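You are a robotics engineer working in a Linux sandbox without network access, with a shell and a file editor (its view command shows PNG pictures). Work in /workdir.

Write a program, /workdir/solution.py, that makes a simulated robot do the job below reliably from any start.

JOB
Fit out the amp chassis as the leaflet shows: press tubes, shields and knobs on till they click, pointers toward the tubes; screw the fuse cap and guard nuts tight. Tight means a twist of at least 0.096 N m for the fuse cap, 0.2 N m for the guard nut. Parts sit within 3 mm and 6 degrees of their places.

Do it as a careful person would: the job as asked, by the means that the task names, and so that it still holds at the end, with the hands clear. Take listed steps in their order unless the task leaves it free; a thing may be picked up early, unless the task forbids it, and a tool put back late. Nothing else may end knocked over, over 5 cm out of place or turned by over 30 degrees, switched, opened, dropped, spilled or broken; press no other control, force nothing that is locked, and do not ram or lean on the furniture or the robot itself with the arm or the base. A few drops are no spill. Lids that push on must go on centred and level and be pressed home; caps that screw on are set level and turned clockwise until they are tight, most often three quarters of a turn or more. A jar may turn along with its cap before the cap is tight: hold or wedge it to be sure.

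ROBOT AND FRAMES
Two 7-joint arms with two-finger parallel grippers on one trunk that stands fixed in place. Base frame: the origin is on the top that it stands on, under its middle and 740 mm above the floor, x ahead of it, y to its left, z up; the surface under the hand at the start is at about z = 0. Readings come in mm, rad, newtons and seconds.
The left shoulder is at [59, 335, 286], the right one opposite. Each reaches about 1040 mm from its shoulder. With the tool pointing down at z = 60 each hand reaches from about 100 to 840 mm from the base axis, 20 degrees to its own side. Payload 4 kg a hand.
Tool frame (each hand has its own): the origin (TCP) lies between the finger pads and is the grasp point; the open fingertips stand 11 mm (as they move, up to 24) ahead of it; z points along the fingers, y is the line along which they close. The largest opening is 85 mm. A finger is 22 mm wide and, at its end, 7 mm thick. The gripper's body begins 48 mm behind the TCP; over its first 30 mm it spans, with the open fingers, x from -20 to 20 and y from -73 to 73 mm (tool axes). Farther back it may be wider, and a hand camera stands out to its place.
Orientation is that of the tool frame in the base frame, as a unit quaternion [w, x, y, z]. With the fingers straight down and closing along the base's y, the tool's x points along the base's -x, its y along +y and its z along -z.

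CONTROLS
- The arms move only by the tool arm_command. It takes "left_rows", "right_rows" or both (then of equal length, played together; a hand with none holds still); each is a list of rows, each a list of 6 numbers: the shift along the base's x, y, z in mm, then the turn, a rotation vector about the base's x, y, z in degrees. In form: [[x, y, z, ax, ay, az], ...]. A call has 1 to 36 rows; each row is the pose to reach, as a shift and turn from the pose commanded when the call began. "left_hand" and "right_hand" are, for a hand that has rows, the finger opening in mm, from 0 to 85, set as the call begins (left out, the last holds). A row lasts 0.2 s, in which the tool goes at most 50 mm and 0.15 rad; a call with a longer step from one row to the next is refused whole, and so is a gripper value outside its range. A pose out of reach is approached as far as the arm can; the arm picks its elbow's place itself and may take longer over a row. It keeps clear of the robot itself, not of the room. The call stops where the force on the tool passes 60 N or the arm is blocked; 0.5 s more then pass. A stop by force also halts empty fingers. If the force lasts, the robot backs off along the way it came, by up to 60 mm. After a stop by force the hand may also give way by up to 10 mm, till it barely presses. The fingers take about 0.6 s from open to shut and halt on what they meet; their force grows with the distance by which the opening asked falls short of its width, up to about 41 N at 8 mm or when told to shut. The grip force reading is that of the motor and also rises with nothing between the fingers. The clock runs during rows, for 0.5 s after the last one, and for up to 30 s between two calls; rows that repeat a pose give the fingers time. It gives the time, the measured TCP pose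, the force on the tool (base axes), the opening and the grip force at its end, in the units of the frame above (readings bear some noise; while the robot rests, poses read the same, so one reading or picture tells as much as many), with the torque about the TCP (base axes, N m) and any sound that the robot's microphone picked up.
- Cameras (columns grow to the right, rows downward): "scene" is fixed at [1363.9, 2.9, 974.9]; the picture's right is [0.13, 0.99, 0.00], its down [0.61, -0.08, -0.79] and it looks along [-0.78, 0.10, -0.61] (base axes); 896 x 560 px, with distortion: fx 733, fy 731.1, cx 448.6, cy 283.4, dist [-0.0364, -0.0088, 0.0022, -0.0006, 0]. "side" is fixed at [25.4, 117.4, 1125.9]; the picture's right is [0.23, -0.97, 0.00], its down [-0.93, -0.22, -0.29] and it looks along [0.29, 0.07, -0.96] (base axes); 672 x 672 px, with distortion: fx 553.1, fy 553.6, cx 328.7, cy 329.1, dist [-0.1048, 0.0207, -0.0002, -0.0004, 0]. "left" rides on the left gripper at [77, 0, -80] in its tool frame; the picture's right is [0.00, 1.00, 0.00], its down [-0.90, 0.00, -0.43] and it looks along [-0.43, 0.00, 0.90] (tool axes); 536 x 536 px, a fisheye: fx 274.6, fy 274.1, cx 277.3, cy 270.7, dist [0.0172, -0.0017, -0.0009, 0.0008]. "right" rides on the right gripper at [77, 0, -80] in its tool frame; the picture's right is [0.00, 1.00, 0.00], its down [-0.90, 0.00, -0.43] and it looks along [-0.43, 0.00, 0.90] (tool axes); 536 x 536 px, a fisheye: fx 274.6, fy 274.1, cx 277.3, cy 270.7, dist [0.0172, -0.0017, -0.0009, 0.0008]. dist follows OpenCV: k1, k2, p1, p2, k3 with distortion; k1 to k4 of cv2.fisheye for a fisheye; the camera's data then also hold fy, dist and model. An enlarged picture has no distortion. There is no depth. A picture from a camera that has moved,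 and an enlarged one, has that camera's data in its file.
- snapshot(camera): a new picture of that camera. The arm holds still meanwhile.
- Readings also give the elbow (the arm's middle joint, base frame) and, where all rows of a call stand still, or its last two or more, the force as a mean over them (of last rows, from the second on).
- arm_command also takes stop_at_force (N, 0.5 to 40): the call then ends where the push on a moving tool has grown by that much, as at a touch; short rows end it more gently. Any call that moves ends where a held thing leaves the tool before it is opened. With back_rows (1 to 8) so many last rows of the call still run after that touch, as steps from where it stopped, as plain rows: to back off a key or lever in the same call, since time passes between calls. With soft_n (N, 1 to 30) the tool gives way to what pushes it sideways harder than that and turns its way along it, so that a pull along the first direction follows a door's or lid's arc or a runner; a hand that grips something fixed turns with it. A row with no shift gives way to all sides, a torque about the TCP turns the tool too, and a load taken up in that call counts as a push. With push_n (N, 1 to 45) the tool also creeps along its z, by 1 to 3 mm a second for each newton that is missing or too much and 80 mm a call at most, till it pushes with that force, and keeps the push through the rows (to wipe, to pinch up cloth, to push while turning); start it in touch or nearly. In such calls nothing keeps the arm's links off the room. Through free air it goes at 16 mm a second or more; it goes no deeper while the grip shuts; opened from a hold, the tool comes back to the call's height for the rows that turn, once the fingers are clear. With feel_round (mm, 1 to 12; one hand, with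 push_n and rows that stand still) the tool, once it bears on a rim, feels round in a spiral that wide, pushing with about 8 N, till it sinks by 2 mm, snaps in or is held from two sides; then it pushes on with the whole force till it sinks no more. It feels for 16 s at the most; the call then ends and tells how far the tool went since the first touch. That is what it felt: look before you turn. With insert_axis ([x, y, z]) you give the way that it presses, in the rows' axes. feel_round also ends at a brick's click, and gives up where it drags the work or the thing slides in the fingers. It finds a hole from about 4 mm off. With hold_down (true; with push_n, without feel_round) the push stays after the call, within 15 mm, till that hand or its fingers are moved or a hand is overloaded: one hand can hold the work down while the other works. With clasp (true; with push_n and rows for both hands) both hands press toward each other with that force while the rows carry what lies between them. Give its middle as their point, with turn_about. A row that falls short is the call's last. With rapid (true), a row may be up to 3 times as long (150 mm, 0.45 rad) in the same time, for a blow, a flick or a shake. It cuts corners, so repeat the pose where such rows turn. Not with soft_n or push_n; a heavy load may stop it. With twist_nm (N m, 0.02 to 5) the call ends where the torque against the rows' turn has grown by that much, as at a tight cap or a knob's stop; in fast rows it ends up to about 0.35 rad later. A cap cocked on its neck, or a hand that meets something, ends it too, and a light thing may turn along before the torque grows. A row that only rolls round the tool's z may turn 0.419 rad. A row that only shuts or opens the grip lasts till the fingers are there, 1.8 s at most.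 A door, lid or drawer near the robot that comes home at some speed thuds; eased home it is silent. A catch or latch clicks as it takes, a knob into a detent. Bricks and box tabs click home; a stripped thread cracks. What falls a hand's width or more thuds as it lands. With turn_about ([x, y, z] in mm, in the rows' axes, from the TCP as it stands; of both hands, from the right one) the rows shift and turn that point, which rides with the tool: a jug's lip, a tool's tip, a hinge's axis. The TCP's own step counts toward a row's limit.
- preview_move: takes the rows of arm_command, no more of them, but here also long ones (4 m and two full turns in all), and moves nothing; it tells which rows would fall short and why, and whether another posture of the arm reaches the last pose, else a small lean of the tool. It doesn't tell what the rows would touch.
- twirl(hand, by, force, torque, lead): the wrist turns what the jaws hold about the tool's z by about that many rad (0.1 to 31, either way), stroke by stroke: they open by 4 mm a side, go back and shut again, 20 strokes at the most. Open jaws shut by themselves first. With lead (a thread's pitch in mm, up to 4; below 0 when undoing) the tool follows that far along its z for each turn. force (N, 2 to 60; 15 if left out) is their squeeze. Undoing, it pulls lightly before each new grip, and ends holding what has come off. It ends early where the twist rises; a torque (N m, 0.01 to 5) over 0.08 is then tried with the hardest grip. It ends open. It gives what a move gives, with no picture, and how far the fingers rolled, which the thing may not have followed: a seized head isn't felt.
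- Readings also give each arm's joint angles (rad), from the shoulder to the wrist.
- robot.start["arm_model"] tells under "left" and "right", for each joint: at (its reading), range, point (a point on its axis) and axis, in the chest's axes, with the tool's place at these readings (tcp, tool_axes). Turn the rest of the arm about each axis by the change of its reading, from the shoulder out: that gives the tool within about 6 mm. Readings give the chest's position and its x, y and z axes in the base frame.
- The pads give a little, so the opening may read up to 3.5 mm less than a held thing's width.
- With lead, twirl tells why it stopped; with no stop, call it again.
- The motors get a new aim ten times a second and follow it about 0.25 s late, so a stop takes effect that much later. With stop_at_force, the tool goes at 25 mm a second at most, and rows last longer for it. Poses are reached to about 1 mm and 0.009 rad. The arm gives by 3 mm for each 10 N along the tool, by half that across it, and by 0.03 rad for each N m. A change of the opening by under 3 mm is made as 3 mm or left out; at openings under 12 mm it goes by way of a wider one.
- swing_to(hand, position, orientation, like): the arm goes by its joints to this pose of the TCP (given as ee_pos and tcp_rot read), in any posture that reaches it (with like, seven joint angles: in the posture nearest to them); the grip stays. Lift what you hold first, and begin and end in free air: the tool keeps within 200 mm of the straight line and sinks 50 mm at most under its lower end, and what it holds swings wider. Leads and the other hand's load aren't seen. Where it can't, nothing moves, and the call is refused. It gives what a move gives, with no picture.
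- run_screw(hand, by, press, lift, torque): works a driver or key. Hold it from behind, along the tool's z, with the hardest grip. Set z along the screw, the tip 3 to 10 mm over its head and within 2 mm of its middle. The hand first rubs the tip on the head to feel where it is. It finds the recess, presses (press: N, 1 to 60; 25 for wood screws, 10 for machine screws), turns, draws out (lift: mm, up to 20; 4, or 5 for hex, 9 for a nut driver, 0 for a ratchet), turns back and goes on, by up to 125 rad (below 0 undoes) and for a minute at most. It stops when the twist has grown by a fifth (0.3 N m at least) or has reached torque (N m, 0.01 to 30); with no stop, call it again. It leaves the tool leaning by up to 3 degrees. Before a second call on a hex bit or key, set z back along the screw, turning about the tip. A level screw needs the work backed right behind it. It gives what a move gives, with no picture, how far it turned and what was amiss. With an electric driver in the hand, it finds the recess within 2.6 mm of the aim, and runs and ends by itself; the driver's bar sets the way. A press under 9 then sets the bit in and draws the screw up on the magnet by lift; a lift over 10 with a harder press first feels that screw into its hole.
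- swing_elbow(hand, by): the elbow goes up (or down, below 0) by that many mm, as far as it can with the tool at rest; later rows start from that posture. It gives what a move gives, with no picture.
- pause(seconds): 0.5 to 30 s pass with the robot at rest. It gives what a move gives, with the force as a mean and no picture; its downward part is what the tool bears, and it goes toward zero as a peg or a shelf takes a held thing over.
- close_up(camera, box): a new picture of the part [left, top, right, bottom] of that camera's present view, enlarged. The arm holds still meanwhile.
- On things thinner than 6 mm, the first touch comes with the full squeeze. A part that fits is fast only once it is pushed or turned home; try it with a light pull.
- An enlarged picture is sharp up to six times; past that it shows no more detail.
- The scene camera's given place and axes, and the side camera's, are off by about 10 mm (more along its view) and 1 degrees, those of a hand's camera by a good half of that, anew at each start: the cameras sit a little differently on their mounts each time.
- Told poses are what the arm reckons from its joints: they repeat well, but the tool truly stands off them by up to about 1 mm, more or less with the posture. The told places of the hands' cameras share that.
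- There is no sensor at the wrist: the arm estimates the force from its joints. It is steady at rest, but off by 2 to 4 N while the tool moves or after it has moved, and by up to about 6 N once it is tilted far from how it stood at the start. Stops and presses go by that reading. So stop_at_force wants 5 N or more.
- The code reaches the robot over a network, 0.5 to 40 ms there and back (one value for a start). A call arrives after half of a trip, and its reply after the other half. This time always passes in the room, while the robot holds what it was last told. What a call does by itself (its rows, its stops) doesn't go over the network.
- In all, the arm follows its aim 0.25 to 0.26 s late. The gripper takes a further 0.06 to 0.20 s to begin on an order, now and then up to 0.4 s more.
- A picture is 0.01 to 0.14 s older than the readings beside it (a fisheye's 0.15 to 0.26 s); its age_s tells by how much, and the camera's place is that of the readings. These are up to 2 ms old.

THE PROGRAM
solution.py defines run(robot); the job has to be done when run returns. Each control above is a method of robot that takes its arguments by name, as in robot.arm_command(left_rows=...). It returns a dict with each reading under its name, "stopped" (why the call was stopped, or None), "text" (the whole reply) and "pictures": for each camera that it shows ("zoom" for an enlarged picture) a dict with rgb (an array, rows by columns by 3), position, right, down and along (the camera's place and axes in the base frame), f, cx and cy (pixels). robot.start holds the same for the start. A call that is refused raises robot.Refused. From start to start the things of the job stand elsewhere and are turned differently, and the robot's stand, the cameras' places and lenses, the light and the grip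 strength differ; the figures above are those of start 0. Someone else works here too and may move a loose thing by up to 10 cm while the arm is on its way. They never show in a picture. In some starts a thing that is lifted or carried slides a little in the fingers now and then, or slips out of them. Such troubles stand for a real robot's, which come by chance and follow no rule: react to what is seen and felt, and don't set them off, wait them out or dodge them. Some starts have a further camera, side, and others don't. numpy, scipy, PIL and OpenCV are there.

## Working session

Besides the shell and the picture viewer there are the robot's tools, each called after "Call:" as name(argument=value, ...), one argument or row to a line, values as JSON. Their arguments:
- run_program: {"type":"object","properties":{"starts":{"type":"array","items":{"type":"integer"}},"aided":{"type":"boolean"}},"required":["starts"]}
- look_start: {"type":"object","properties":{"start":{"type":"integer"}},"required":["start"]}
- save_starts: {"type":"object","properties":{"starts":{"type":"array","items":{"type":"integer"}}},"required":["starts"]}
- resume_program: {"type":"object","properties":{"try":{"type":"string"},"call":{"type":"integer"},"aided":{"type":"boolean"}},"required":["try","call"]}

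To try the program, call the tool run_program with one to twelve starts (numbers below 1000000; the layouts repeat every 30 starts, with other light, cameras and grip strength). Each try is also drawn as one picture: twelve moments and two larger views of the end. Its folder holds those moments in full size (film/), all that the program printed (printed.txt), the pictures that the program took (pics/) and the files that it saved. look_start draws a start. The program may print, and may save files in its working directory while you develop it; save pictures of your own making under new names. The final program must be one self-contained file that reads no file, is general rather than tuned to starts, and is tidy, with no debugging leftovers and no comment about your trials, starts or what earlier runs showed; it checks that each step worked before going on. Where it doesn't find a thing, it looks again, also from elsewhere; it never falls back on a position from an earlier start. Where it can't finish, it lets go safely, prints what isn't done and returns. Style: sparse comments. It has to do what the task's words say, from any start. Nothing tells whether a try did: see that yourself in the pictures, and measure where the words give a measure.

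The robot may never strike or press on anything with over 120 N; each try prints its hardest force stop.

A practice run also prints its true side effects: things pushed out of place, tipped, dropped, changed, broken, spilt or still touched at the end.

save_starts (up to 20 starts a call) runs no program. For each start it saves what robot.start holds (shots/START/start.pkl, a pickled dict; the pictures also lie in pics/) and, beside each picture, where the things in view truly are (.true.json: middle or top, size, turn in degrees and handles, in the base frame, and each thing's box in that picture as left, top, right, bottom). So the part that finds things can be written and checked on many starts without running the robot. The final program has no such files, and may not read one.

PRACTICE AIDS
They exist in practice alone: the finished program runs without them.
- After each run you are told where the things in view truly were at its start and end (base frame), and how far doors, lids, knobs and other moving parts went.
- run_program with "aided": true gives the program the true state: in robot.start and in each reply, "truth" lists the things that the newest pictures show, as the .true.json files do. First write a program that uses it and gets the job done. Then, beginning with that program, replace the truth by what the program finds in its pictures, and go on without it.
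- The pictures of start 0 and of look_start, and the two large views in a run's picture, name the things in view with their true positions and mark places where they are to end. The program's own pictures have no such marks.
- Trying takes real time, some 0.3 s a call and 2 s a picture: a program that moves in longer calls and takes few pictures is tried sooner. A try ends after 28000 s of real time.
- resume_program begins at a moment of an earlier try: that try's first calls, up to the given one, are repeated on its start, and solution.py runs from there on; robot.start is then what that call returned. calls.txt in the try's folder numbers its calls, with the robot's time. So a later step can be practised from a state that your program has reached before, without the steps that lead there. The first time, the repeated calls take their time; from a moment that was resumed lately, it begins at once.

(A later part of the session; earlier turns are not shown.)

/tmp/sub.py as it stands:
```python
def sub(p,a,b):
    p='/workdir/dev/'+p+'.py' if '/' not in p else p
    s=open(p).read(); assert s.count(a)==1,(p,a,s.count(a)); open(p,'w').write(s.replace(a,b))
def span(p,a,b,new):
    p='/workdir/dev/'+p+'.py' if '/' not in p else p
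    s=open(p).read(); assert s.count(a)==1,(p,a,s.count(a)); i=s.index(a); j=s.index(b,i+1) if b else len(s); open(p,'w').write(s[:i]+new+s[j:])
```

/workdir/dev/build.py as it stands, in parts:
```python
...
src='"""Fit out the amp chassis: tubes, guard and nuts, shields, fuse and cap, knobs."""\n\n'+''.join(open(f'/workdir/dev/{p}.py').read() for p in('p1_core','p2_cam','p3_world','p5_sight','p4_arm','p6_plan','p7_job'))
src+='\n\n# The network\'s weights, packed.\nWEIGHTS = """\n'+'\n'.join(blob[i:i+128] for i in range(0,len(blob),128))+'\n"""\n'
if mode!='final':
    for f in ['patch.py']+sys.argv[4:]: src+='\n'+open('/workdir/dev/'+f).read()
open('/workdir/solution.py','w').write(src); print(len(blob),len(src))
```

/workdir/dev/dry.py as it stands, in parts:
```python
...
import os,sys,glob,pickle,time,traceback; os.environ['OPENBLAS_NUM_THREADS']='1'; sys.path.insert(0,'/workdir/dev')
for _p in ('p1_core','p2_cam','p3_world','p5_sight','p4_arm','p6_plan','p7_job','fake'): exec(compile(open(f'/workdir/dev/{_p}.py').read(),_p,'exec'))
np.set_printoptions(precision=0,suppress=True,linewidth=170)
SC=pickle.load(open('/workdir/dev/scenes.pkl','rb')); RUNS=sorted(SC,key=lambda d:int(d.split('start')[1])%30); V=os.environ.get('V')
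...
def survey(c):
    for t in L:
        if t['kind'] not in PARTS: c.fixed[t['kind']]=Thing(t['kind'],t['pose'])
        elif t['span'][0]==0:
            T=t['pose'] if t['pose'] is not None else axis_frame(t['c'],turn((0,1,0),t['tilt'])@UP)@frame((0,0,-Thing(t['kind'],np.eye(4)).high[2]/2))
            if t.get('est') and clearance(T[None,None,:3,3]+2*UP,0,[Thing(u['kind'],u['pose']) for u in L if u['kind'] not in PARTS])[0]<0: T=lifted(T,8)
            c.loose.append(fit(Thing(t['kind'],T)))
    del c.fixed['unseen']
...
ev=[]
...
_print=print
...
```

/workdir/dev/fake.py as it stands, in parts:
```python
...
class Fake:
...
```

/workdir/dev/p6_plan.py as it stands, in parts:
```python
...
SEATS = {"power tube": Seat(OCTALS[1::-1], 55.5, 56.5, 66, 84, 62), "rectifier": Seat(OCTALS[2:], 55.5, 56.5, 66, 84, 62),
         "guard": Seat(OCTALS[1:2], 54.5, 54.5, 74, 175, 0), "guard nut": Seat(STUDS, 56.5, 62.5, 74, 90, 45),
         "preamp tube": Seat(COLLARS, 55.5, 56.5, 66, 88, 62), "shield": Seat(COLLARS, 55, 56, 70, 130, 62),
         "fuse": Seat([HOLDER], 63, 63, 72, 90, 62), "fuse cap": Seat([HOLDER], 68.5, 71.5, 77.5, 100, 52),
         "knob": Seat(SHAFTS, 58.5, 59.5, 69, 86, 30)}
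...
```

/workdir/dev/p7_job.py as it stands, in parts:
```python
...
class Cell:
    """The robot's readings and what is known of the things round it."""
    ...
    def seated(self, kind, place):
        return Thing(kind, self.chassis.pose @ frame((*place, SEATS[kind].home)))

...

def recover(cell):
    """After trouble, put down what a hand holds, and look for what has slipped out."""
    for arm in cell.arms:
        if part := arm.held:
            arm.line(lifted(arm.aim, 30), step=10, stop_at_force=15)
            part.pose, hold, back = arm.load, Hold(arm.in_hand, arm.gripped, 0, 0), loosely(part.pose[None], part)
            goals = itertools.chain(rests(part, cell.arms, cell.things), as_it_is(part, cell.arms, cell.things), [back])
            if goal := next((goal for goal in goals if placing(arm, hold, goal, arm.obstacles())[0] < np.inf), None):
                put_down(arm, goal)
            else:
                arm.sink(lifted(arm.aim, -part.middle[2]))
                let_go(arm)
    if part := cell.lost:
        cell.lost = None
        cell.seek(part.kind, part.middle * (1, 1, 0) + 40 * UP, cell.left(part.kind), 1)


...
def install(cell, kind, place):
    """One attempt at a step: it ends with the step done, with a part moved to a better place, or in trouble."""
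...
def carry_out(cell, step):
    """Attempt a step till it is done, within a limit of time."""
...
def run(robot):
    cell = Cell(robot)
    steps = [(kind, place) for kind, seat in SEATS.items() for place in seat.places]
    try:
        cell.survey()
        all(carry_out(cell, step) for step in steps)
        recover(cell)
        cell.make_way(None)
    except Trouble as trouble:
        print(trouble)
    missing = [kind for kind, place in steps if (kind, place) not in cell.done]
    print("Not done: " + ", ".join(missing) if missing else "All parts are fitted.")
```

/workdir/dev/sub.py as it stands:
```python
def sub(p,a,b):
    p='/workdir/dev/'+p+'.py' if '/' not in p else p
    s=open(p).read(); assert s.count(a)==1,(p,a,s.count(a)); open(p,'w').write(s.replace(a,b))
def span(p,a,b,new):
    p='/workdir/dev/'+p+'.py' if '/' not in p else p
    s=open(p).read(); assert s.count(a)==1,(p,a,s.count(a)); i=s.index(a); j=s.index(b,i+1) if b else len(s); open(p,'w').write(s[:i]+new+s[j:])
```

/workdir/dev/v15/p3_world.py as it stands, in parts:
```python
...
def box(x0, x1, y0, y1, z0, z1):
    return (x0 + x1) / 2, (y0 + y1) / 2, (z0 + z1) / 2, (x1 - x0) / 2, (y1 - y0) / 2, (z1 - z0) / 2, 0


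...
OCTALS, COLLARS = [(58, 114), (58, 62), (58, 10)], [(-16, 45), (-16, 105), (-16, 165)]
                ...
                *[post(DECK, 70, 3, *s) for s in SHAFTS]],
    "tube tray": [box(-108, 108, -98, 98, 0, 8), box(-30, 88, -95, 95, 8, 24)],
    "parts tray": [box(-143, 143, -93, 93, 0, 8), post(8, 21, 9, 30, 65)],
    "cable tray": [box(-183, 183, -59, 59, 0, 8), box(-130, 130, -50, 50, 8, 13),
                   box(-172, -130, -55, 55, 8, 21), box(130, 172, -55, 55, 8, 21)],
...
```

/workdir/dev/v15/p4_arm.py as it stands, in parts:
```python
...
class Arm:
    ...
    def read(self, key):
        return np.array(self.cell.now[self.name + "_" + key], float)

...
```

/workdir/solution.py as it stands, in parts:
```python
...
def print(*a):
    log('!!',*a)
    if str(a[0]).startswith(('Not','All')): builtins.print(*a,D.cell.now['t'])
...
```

View /workdir/view/a.png

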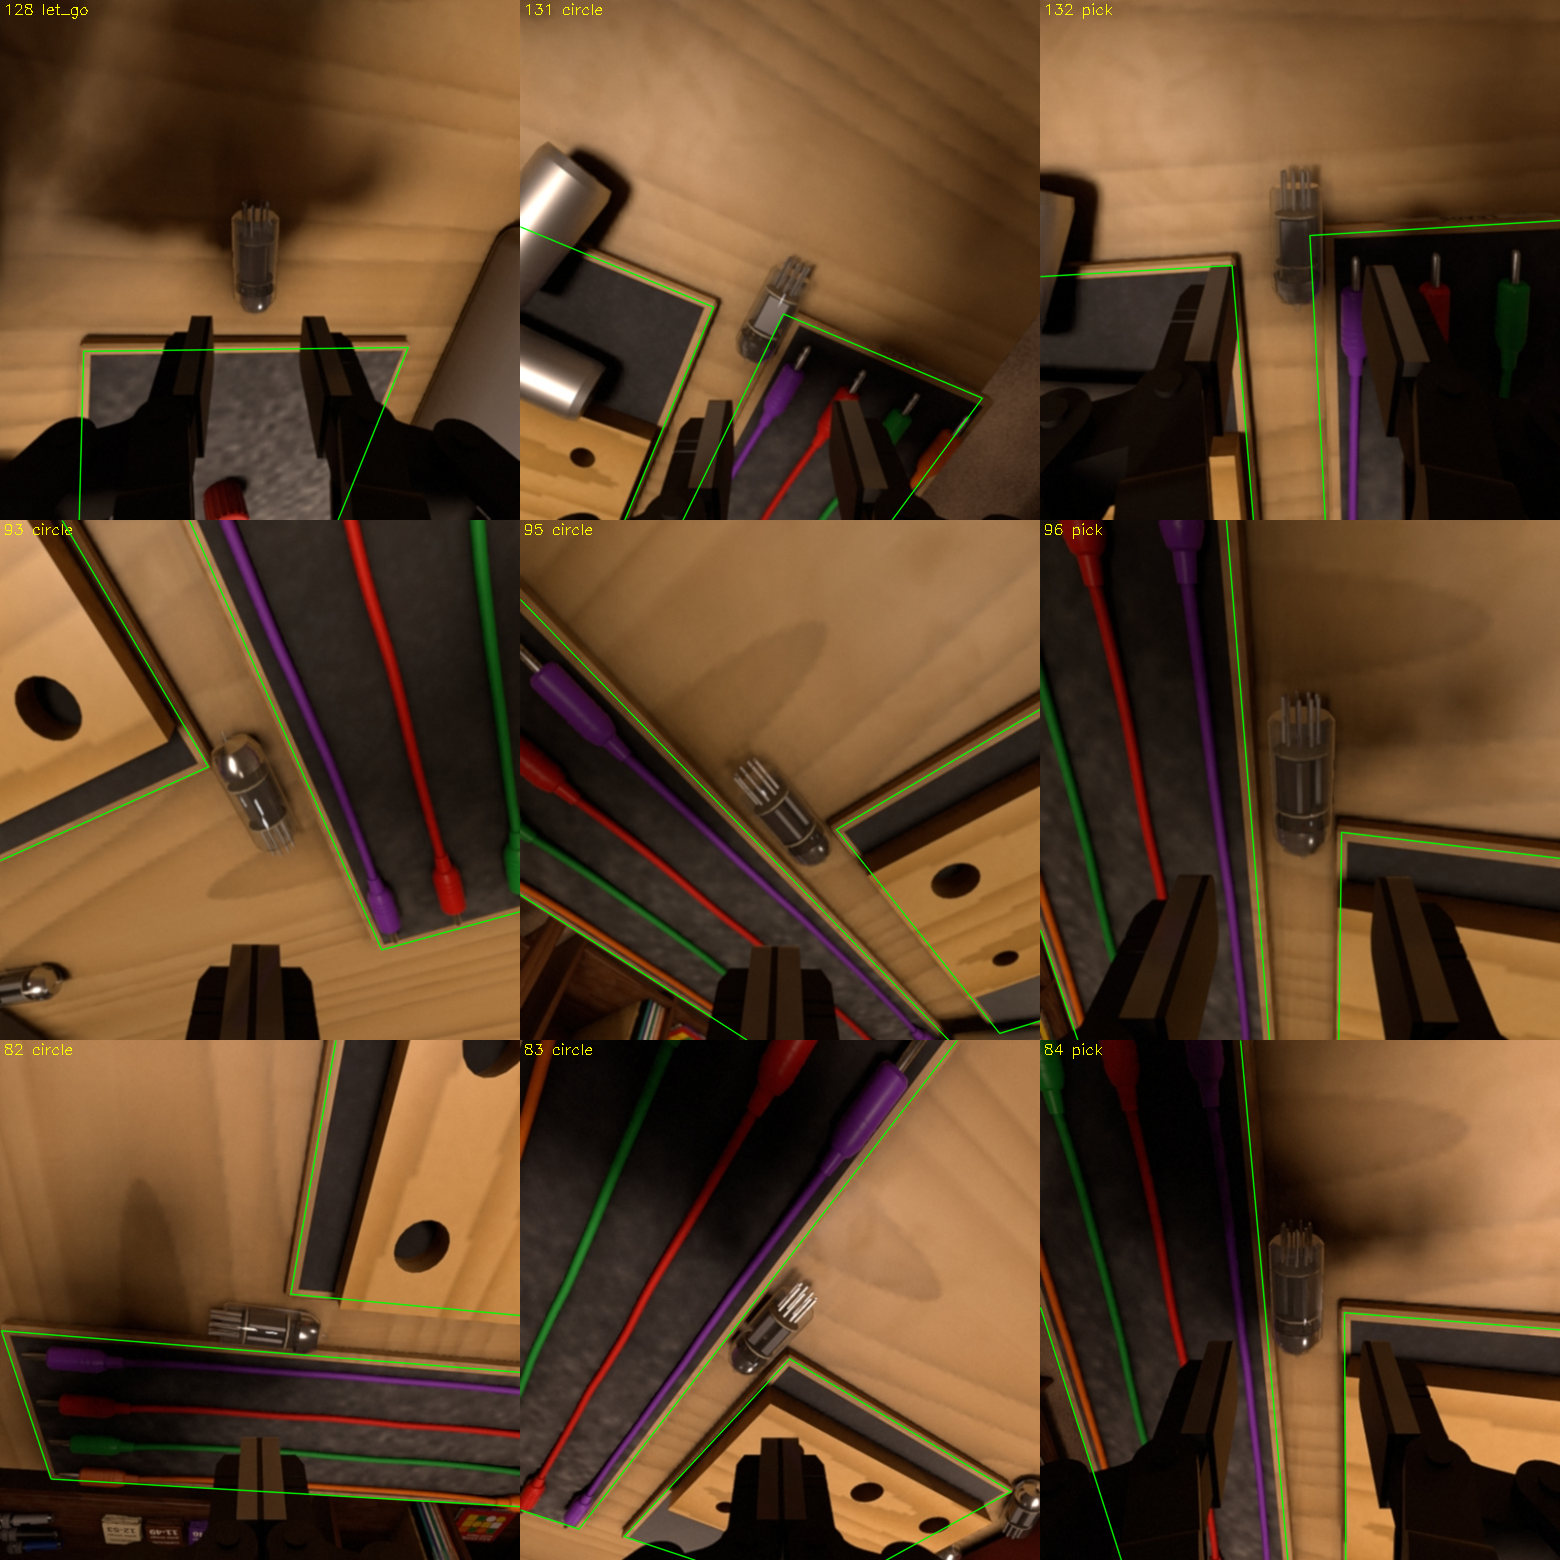

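```bash
cd /workdir/dev; cat > t1.py <<'E'
exec(open('/workdir/dev/sub.py').read())
sub('p3_world','box(-108, 108, -98, 98, 0, 8)','box(-110, 110, -98, 98, 0, 8)')
sub('p3_world','box(-143, 143, -93, 93, 0, 8)','box(-145, 145, -93, 93, 0, 8)')
sub('p3_world','box(-183, 183, -59, 59, 0, 8)','box(-186, 186, -59, 59, 0, 8)')
sub('p7_job','''        try:
            recover(cell)
            install(cell, *step)
''','''        try:
            if "unseen" in cell.fixed:
                cell.survey()
            recover(cell)
            install(cell, *step)
''')
sub('p7_job','''        cell.survey()
        all(carry_out''','''        all(carry_out''')
E
python3 t1.py; cat dry.py; cat fake.py
```

```text
# plan-level dry run on the labelled layouts: dry.py layouts...
import os,sys,glob,pickle,time,traceback; os.environ['OPENBLAS_NUM_THREADS']='1'; sys.path.insert(0,'/workdir/dev')
for _p in ('p1_core','p2_cam','p3_world','p5_sight','p4_arm','p6_plan','p7_job','fake'): exec(compile(open(f'/workdir/dev/{_p}.py').read(),_p,'exec'))
np.set_printoptions(precision=0,suppress=True,linewidth=170)
SC=pickle.load(open('/workdir/dev/scenes.pkl','rb')); RUNS=sorted(SC,key=lambda d:int(d.split('start')[1])%30); V=os.environ.get('V')
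class FakeView:
    def __init__(s,rgb,f,c,tool,mount,*a): s.tool=tool; s.eye=(tool@mount)[:3,3]
    def suited(s,k): return s
View=FakeView
def fit(t,*a,**k): t.sureness=1; return t
def survey(c):
    for t in L:
        if t['kind'] not in PARTS: c.fixed[t['kind']]=Thing(t['kind'],t['pose'])
        elif t['span'][0]==0:
            T=t['pose'] if t['pose'] is not None else axis_frame(t['c'],turn((0,1,0),t['tilt'])@UP)@frame((0,0,-Thing(t['kind'],np.eye(4)).high[2]/2))
            if t.get('est') and clearance(T[None,None,:3,3]+2*UP,0,[Thing(u['kind'],u['pose']) for u in L if u['kind'] not in PARTS])[0]<0: T=lifted(T,8)
            c.loose.append(fit(Thing(t['kind'],T)))
    del c.fixed['unseen']
Cell.survey=survey; find_flat=lambda *a:None; Cell.take_in=lambda *a:None
_grip=Arm.grip
def grip(s,w):
    _grip(s,w)
    if sys._getframe(1).f_code.co_name=='pick' and w<sys._getframe(1).f_locals['hold'].width: s.cell.now[s.name+'_width']=s.cell.robot.now[s.name+'_width']=w+10
Arm.grip=grip
_through=Arm.through
def through(s,p,width=None,**k):
    r=_through(s,p,width,**k)
    if width==0 and sys._getframe(1).f_code.co_name=='roll': s.cell.now[s.name+'_width']=s.cell.robot.now[s.name+'_width']=24
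    return r
Arm.through=through
def press(s,most): s.cell.clicked=True
Arm.press=press
def sink(s,T):
    s.line(lifted(T,4*(sys._getframe(1).f_code.co_name!="put_down"))); return 4
Arm.sink=sink
TIGHT=-1
_put=put_down
def put_down(arm,g):
    p=arm.held; _put(arm,g); lean=angle(p.axis,UP)
    if lean<50: p.pose=nudged(p.pose,np.r_[0,0,0,-unit(np.cross(UP,p.axis))*np.radians(lean)],p.middle)
    elif p.kind=='knob':
        up=max((unit(vec(*u)*(1,s,1)) for u in [(-.553,.833,0),(.54,.84,0),(-.2,.795,-.574),(.988,0,.156),(0,0,-1)] for s in(1,-1)),key=lambda u:u@p.pose[2,:3]); a=p.pose[:3,:3]@up
        p.pose=nudged(p.pose,np.r_[0,0,0,unit(np.cross(a,UP))*np.radians(angle(a,UP))],p.middle)
    elif p.kind=='guard nut' and lean<110: p.pose=nudged(p.pose,np.r_[0,0,0,unit(np.cross(UP,p.axis))*np.radians(90-lean)],p.middle)
    floor=8*any(t.distance(p.middle[None]*(1,1,0)+4*UP)[0]<0 for t in arm.cell.fixed.values()); p.pose=lifted(p.pose,floor-apply(p.pose,p.skin())[:,2].min())
def wrapped(name,f):
    g=globals()[name]
    def w(*a,**k): t0=time.process_time(); f(*a,**k); return g(*a,**k)
    globals()[name]=w
ev=[]
_bp=best_push
def best_push(a,p,t,y,b):
    r=_bp(a,p,t,y,b)
    if V and r: ev.append(f'{p.middle} {r[3]}'); pickle.dump(dict(part=(p.kind,p.pose),loose=[(t.kind,t.pose) for t in a[0].cell.loose],done=a[0].cell.done,step=(p.kind,SEATS[p.kind].places[-1])),open(f'/tmp/stuck{n}.pkl','wb'))
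    if r: ev.append(f'{"ROLL" if r[4] else "PUSH"}{"!"*bool(y)} {p.kind} {norm(r[3]):.0f}')
    return r
wrapped('put_down',lambda arm,g:ev.append(f'PUT {arm.held.kind} t{angle(arm.held.axis,UP):.0f}>{angle(g.poses[0,:3,2],UP):.0f} s{angle(arm.in_hand[:3,2],-UP):.0f} w{arm.gripped:.0f}'+(f' {arm.held.middle} > {g.poses[0][:3,3]}' if V else '')))
if V: wrapped('pick',lambda c,p:ev.append(f'\n {p.part.kind} {p.arm.name} s{p.grasp.hold.slant} w{p.grasp.hold.width} c{p.cost:.1f}'))
_route=Arm.route
def route(s,goal):
    w=_route(s,goal)
    if w is None and V:
        T=s.obstacles(); ev.append(f"noroute {s.name} {sys._getframe(2).f_code.co_name} {s.pose[:3,3]}>{s.kin.forward(goal)[0][7]} dq{np.degrees(goal-s.q)}"+' '.join(f"{t.kind}{g}" for t in T if (g:=s.gap(np.array([s.q,goal]),[t])).min()<12))
    return w
Arm.route=route
_print=print
def print(*a):
    if not str(a[0]).startswith('All'): ev.append('!! '+str(a[0])[:70])
    if str(a[0]).startswith('there is no way'):
        f=a[0].__traceback__.tb_next.tb_frame.f_locals; c=f['cell']; pickle.dump(dict(part=(f['part'].kind,f['part'].pose),loose=[(t.kind,t.pose) for t in c.loose],done=c.done,step=(f['kind'],f['place'])),open(f'/tmp/stuck{n}.pkl','wb')); raise KeyError('stuck')
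for n in map(int,sys.argv[1:]):
    L=SC[RUNS[n]]; r=Fake(n); t0=time.process_time(); ev.clear()
    try: run(r)
    except KeyError: pass
    except Exception: ev.append(traceback.format_exc()[-700:])
    _print(n,f"robot {r.now['t']:.0f} cpu {time.process_time()-t0:.0f}",'; '.join(k+(f' x{m}' if (m:=len(list(g)))>1 else '') for k,g in itertools.groupby(ev)),flush=True)

def restore(n):
    global L
    L=SC[RUNS[n]]; c=Cell(Fake(n)); c.survey(); S=pickle.load(open(f'/tmp/stuck{n}.pkl','rb')); c.loose=[fit(Thing(*t)) for t in S['loose']]; c.done=S['done']; part=min(c.loose,key=lambda t:norm(t.pose-S['part'][1]).sum())
    kind,place=S['step']; seat=SEATS[kind]; home=c.seated(kind,place)
    return c,part,Goal(home.pose@symmetries(kind),seat.over-seat.home,seat.slant)
def topview(c,part,R=220,s=1.5):
    g=np.arange(-R,R,1/s); P=np.dstack([*np.meshgrid(g,g,indexing='ij'),np.zeros((len(g),len(g)))])*-1+part.middle*(1,1,0); im=np.zeros(P.shape,'u1')
    for z in (2,6,12,20,28,40,52,70,100,140,200):
        for t in c.things: im[t.distance(P+z*UP,1)<0]=(0,0,255) if t is part else (0,200,255) if t in c.loose else [60+min(z*2,190)]*3
    e=-(apply(part.pose,(0,0,part.high[2]))-part.middle)[:2]*s+R*s; cv2.circle(im,(int(e[1]),int(e[0])),3,(255,255,255),-1)
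    return im
# kinematic stand-in robot for dry runs
import pickle,json,sys,time
class Fake:
    class Refused(Exception): pass
    def __init__(s,n):
        from truth import truth
        s.start=pickle.load(open(f'/workdir/shots/{n}/start.pkl','rb')); s.start['truth']=truth(n); s.now={k:v for k,v in s.start.items() if k!='pictures'}
        s.kin={h:Kinematics(s.start['arm_model'][h],vec(*s.start['chest position'])) for h in HANDS}; s.n=0
    def setq(s,h,q):
        P,_,R=s.kin[h].forward(q); *x,w=Rotation.from_matrix(R).as_quat()
        s.now.update({h+'_joint angles':q,h+'_ee_pos':P[7],h+'_tcp_rot':[w,*x]})
    def T(s,h):
        w,*x=s.now[h+'_tcp_rot']; return frame(s.now[h+'_ee_pos'],Rotation.from_quat([*x,w]).as_matrix())
    def reply(s,dt): s.now['t']+=dt; s.n+=1; return dict(s.now,stopped=None,text='')
    def swing_to(s,hand,position,orientation,like):
        d=np.abs(np.array(like)-s.now[hand+'_joint angles']).max(); s.setq(hand,np.array(like)); return s.reply(d/.35+.7)
    def arm_command(s,**k):
        for h in HANDS:
            if h+'_hand' in k: s.now[h+'_width']=k[h+'_hand']
            if h+'_rows' in k:
                T=s.T(h); q=np.array(s.now[h+'_joint angles']); n=len(k[h+'_rows'])
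                for r in k[h+'_rows']: q=s.kin[h].track(q,frame(T[:3,3]+r[:3],turn(np.radians(r[3:]))@T[:3,:3]))[0]
                s.setq(h,q)
        return s.reply(.5+.2*n)
    def close_up(s,camera,box):
        C=s.T(camera)@MOUNT
        return dict(s.reply(0),pictures={'zoom':dict(rgb=np.zeros((536,536,3),'u1'),position=C[:3,3],right=C[:3,0],down=C[:3,1],along=C[:3,2],f=440,cx=268,cy=268)})
```

```bash
cd /workdir/dev; cat > t1.py <<'E'
import sys; sys.argv=sys.argv[:1]
exec(open('/workdir/dev/dry.py').read())
for n in (2,15,27,12):
    L=SC[RUNS[n]]; c=Cell(Fake(n)); c.survey(); ev.clear()
    c.done=[(k,p) for k in('power tube','rectifier') for p in SEATS[k].places]; c.loose=[p for p in c.loose if p.kind not in('power tube','rectifier')]
    g=[p for p in c.loose if p.kind=='guard'][0]; g.pose=c.seated('guard',OCTALS[1]).pose
    t0=c.now['t']; ok=carry_out(c,('guard',OCTALS[1])); _print(n,ok,c.now['t']-t0,ev)
E
python3 t1.py; (python3 dry.py 0 2 4 6 8 10 12 14 16 18 20 22 24 26 28 > /tmp/a.txt & python3 dry.py 1 3 5 7 9 11 13 15 17 19 21 23 25 27 29 > /tmp/b.txt; wait); cat /tmp/a.txt /tmp/b.txt | sed -E 's/PUT [^;]*/P/g' | cut -c1-200
```

```text
2 True 55.676653146026105 []
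15 True 65.52662641572864 []
27 True 55.17297384014164 []
12 True 53.60709050517544 []
Still running in the background as job /tmp/bash_jobs.1000/541db7e9cb96 (pid 16821).
```

```bash
cd /workdir/dev; for i in $(seq 50); do [ -f /tmp/bash_jobs.1000/541db7e9cb96/rc ] && break; sleep 10; done; cat /tmp/a.txt /tmp/b.txt | sed -E 's/PUT [^;]*/P/g' | cut -c1-200
```

```text
0 robot 1136 cpu 36 PUSH power tube 56; P; P; PUSH preamp tube 108; P
2 robot 1519 cpu 42 PUSH preamp tube 56; P; P; PUSH shield 18; P; P; PUSH knob 33; P
4 robot 1229 cpu 51 PUSH preamp tube 186; P; P; P; P; P
6 robot 1222 cpu 39 PUSH power tube 18; PUSH preamp tube 111; P; PUSH preamp tube 146; P; P; P
8 robot 1359 cpu 37 P; PUSH preamp tube 33; P; P; P; P; P
10 robot 1184 cpu 34 P; P; PUSH preamp tube 56; P; P; PUSH knob 21; P; P
12 robot 1371 cpu 38 PUSH shield 21; PUSH preamp tube 33; PUSH preamp tube 186; P; P; P; P; P
14 robot 1119 cpu 23 P; PUSH preamp tube 21; P
16 robot 1314 cpu 38 P; PUSH preamp tube 146; P; PUSH preamp tube 143; P; P; PUSH knob 36
18 robot 1406 cpu 46 PUSH preamp tube 56; PUSH preamp tube 111; P; PUSH preamp tube 183; P; P; P; P
20 robot 1300 cpu 56 P; PUSH power tube 81; P; P; P; P; P; P
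22 robot 1223 cpu 44 P; PUSH preamp tube 56; P; PUSH preamp tube 108; P; P; P; P; P
24 robot 1338 cpu 40 PUSH preamp tube 111; P; P; PUSH knob 33; P
26 robot 1085 cpu 23 P; PUSH preamp tube 81; P
28 robot 976 cpu 24 P; P
1 robot 1270 cpu 43 PUSH preamp tube 56; P; PUSH preamp tube 81; P; P; P
3 robot 1267 cpu 34 P; PUSH preamp tube 108; P; PUSH preamp tube 56; P
5 robot 1092 cpu 24 P; P; P
7 robot 1075 cpu 28 P; PUSH preamp tube 81; P; P
9 robot 1262 cpu 45 P; P; P; P
11 robot 1158 cpu 31 P; PUSH preamp tube 81; PUSH preamp tube 108; P; P; P
13 robot 1537 cpu 37 P; P; PUSH preamp tube 108; P; P; P; PUSH knob 18; P
15 robot 1420 cpu 38 P; P; P; P; P
17 robot 1177 cpu 33 P; PUSH preamp tube 111; P; P; P; P
19 robot 1552 cpu 44 P; P; PUSH preamp tube 146; P; PUSH preamp tube 143; P; P; P
21 robot 1401 cpu 46 P; PUSH guard nut 143; P; P; PUSH preamp tube 111; P; PUSH knob 18; P
23 robot 1083 cpu 32 PUSH preamp tube 146; P; P; P
25 robot 1008 cpu 24 P
27 robot 1336 cpu 40 PUSH preamp tube 56; P; P; PUSH preamp tube 111; P; P; P; PUSH knob 36; P
29 robot 1237 cpu 48 PUSH guard nut 143; P; PUSH preamp tube 146; P; PUSH preamp tube 143; P; P; P
```

```bash
cd /workdir/dev; python3 build.py ../net3.pkl 20 final; cd ..; awk 'length>140' solution.py | wc -l; python3 -m pyflakes solution.py 2>&1 | head; python3 - <<'E'
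import ast,re
s=open('/workdir/solution.py').read(); code=s[:s.index('WEIGHTS = """')]; t=ast.parse(s)
names=[n.name for n in ast.walk(t) if isinstance(n,(ast.FunctionDef,ast.ClassDef))]+[x.id for n in t.body if isinstance(n,ast.Assign) for x in ast.walk(n.targets[0]) if isinstance(x,ast.Name)]+[a.asname or a.name for n in t.body if isinstance(n,(ast.Import,ast.ImportFrom)) for a in n.names]
print([n for n in names if len(re.findall(r'\b'+n+r'\b',code))<2], len(code.split('\n')))
E
sed -n 1,62p solution.py; cat dev/p2_cam.py; head -5 runs/028_start632/calls.txt | cut -c1-300; ls runs/028_start632; du -sh runs; df -h /workdir | tail -1
```

```text
88070 174982
0
python3.13: No module named pyflakes
['run', 'WEIGHTS'] 1693
"""Fit out the amp chassis: tubes, guard and nuts, shields, fuse and cap, knobs."""

import base64
import collections
import contextlib
import functools
import io
import itertools
import lzma
import re

import cv2
import numpy as np
from scipy.spatial.transform import Rotation
from scipy.special import expit

cv2.setNumThreads(1)
UP = np.array([0.0, 0.0, 1.0])
DOWN = np.diag([-1.0, 1.0, -1.0])
HANDS = ("left", "right")


class Trouble(Exception):
    """A step did not work."""


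# ---------------------------------------------------------------- frames

def vec(*a):
    return np.array(a, float)


def unit(v):
    return v / (np.linalg.norm(v, axis=-1, keepdims=True) + 1e-12)


def norm(v):
    return np.linalg.norm(v, axis=-1)


def turn(axis, degrees=None):
    v = np.asarray(axis, float) if degrees is None else unit(np.asarray(axis, float)) * np.radians(degrees)
    return Rotation.from_rotvec(v).as_matrix()


def rotvec(R):
    return Rotation.from_matrix(R).as_rotvec()


def frame(p=(0, 0, 0), R=None):
    T = np.eye(4)
    T[:3, 3] = p
    if R is not None:
        T[:3, :3] = R
    return T


def flat_frame(x, y, yaw, z=0.0):
    return frame((x, y, z), turn(UP, yaw))


def spins(step):


# ---------------------------------------------------------------- cameras

MOUNT = frame((77, 0, -80), np.column_stack([(0, 1, 0), unit(vec(-0.9026, 0, -0.4305)), unit(vec(-0.4305, 0, 0.9026))]))
AIM = -0.14
1 3.3 s swing_to
2 6.5 s swing_to
3 9.6 s swing_to
4 12.7 s swing_to
5 19.4 s swing_to
calls.txt
film
film.png
im
log.txt
pics
printed.txt
shots.pkl
solution.py
14G	runs
/dev/vda        252G   16G   66G  20% /
```

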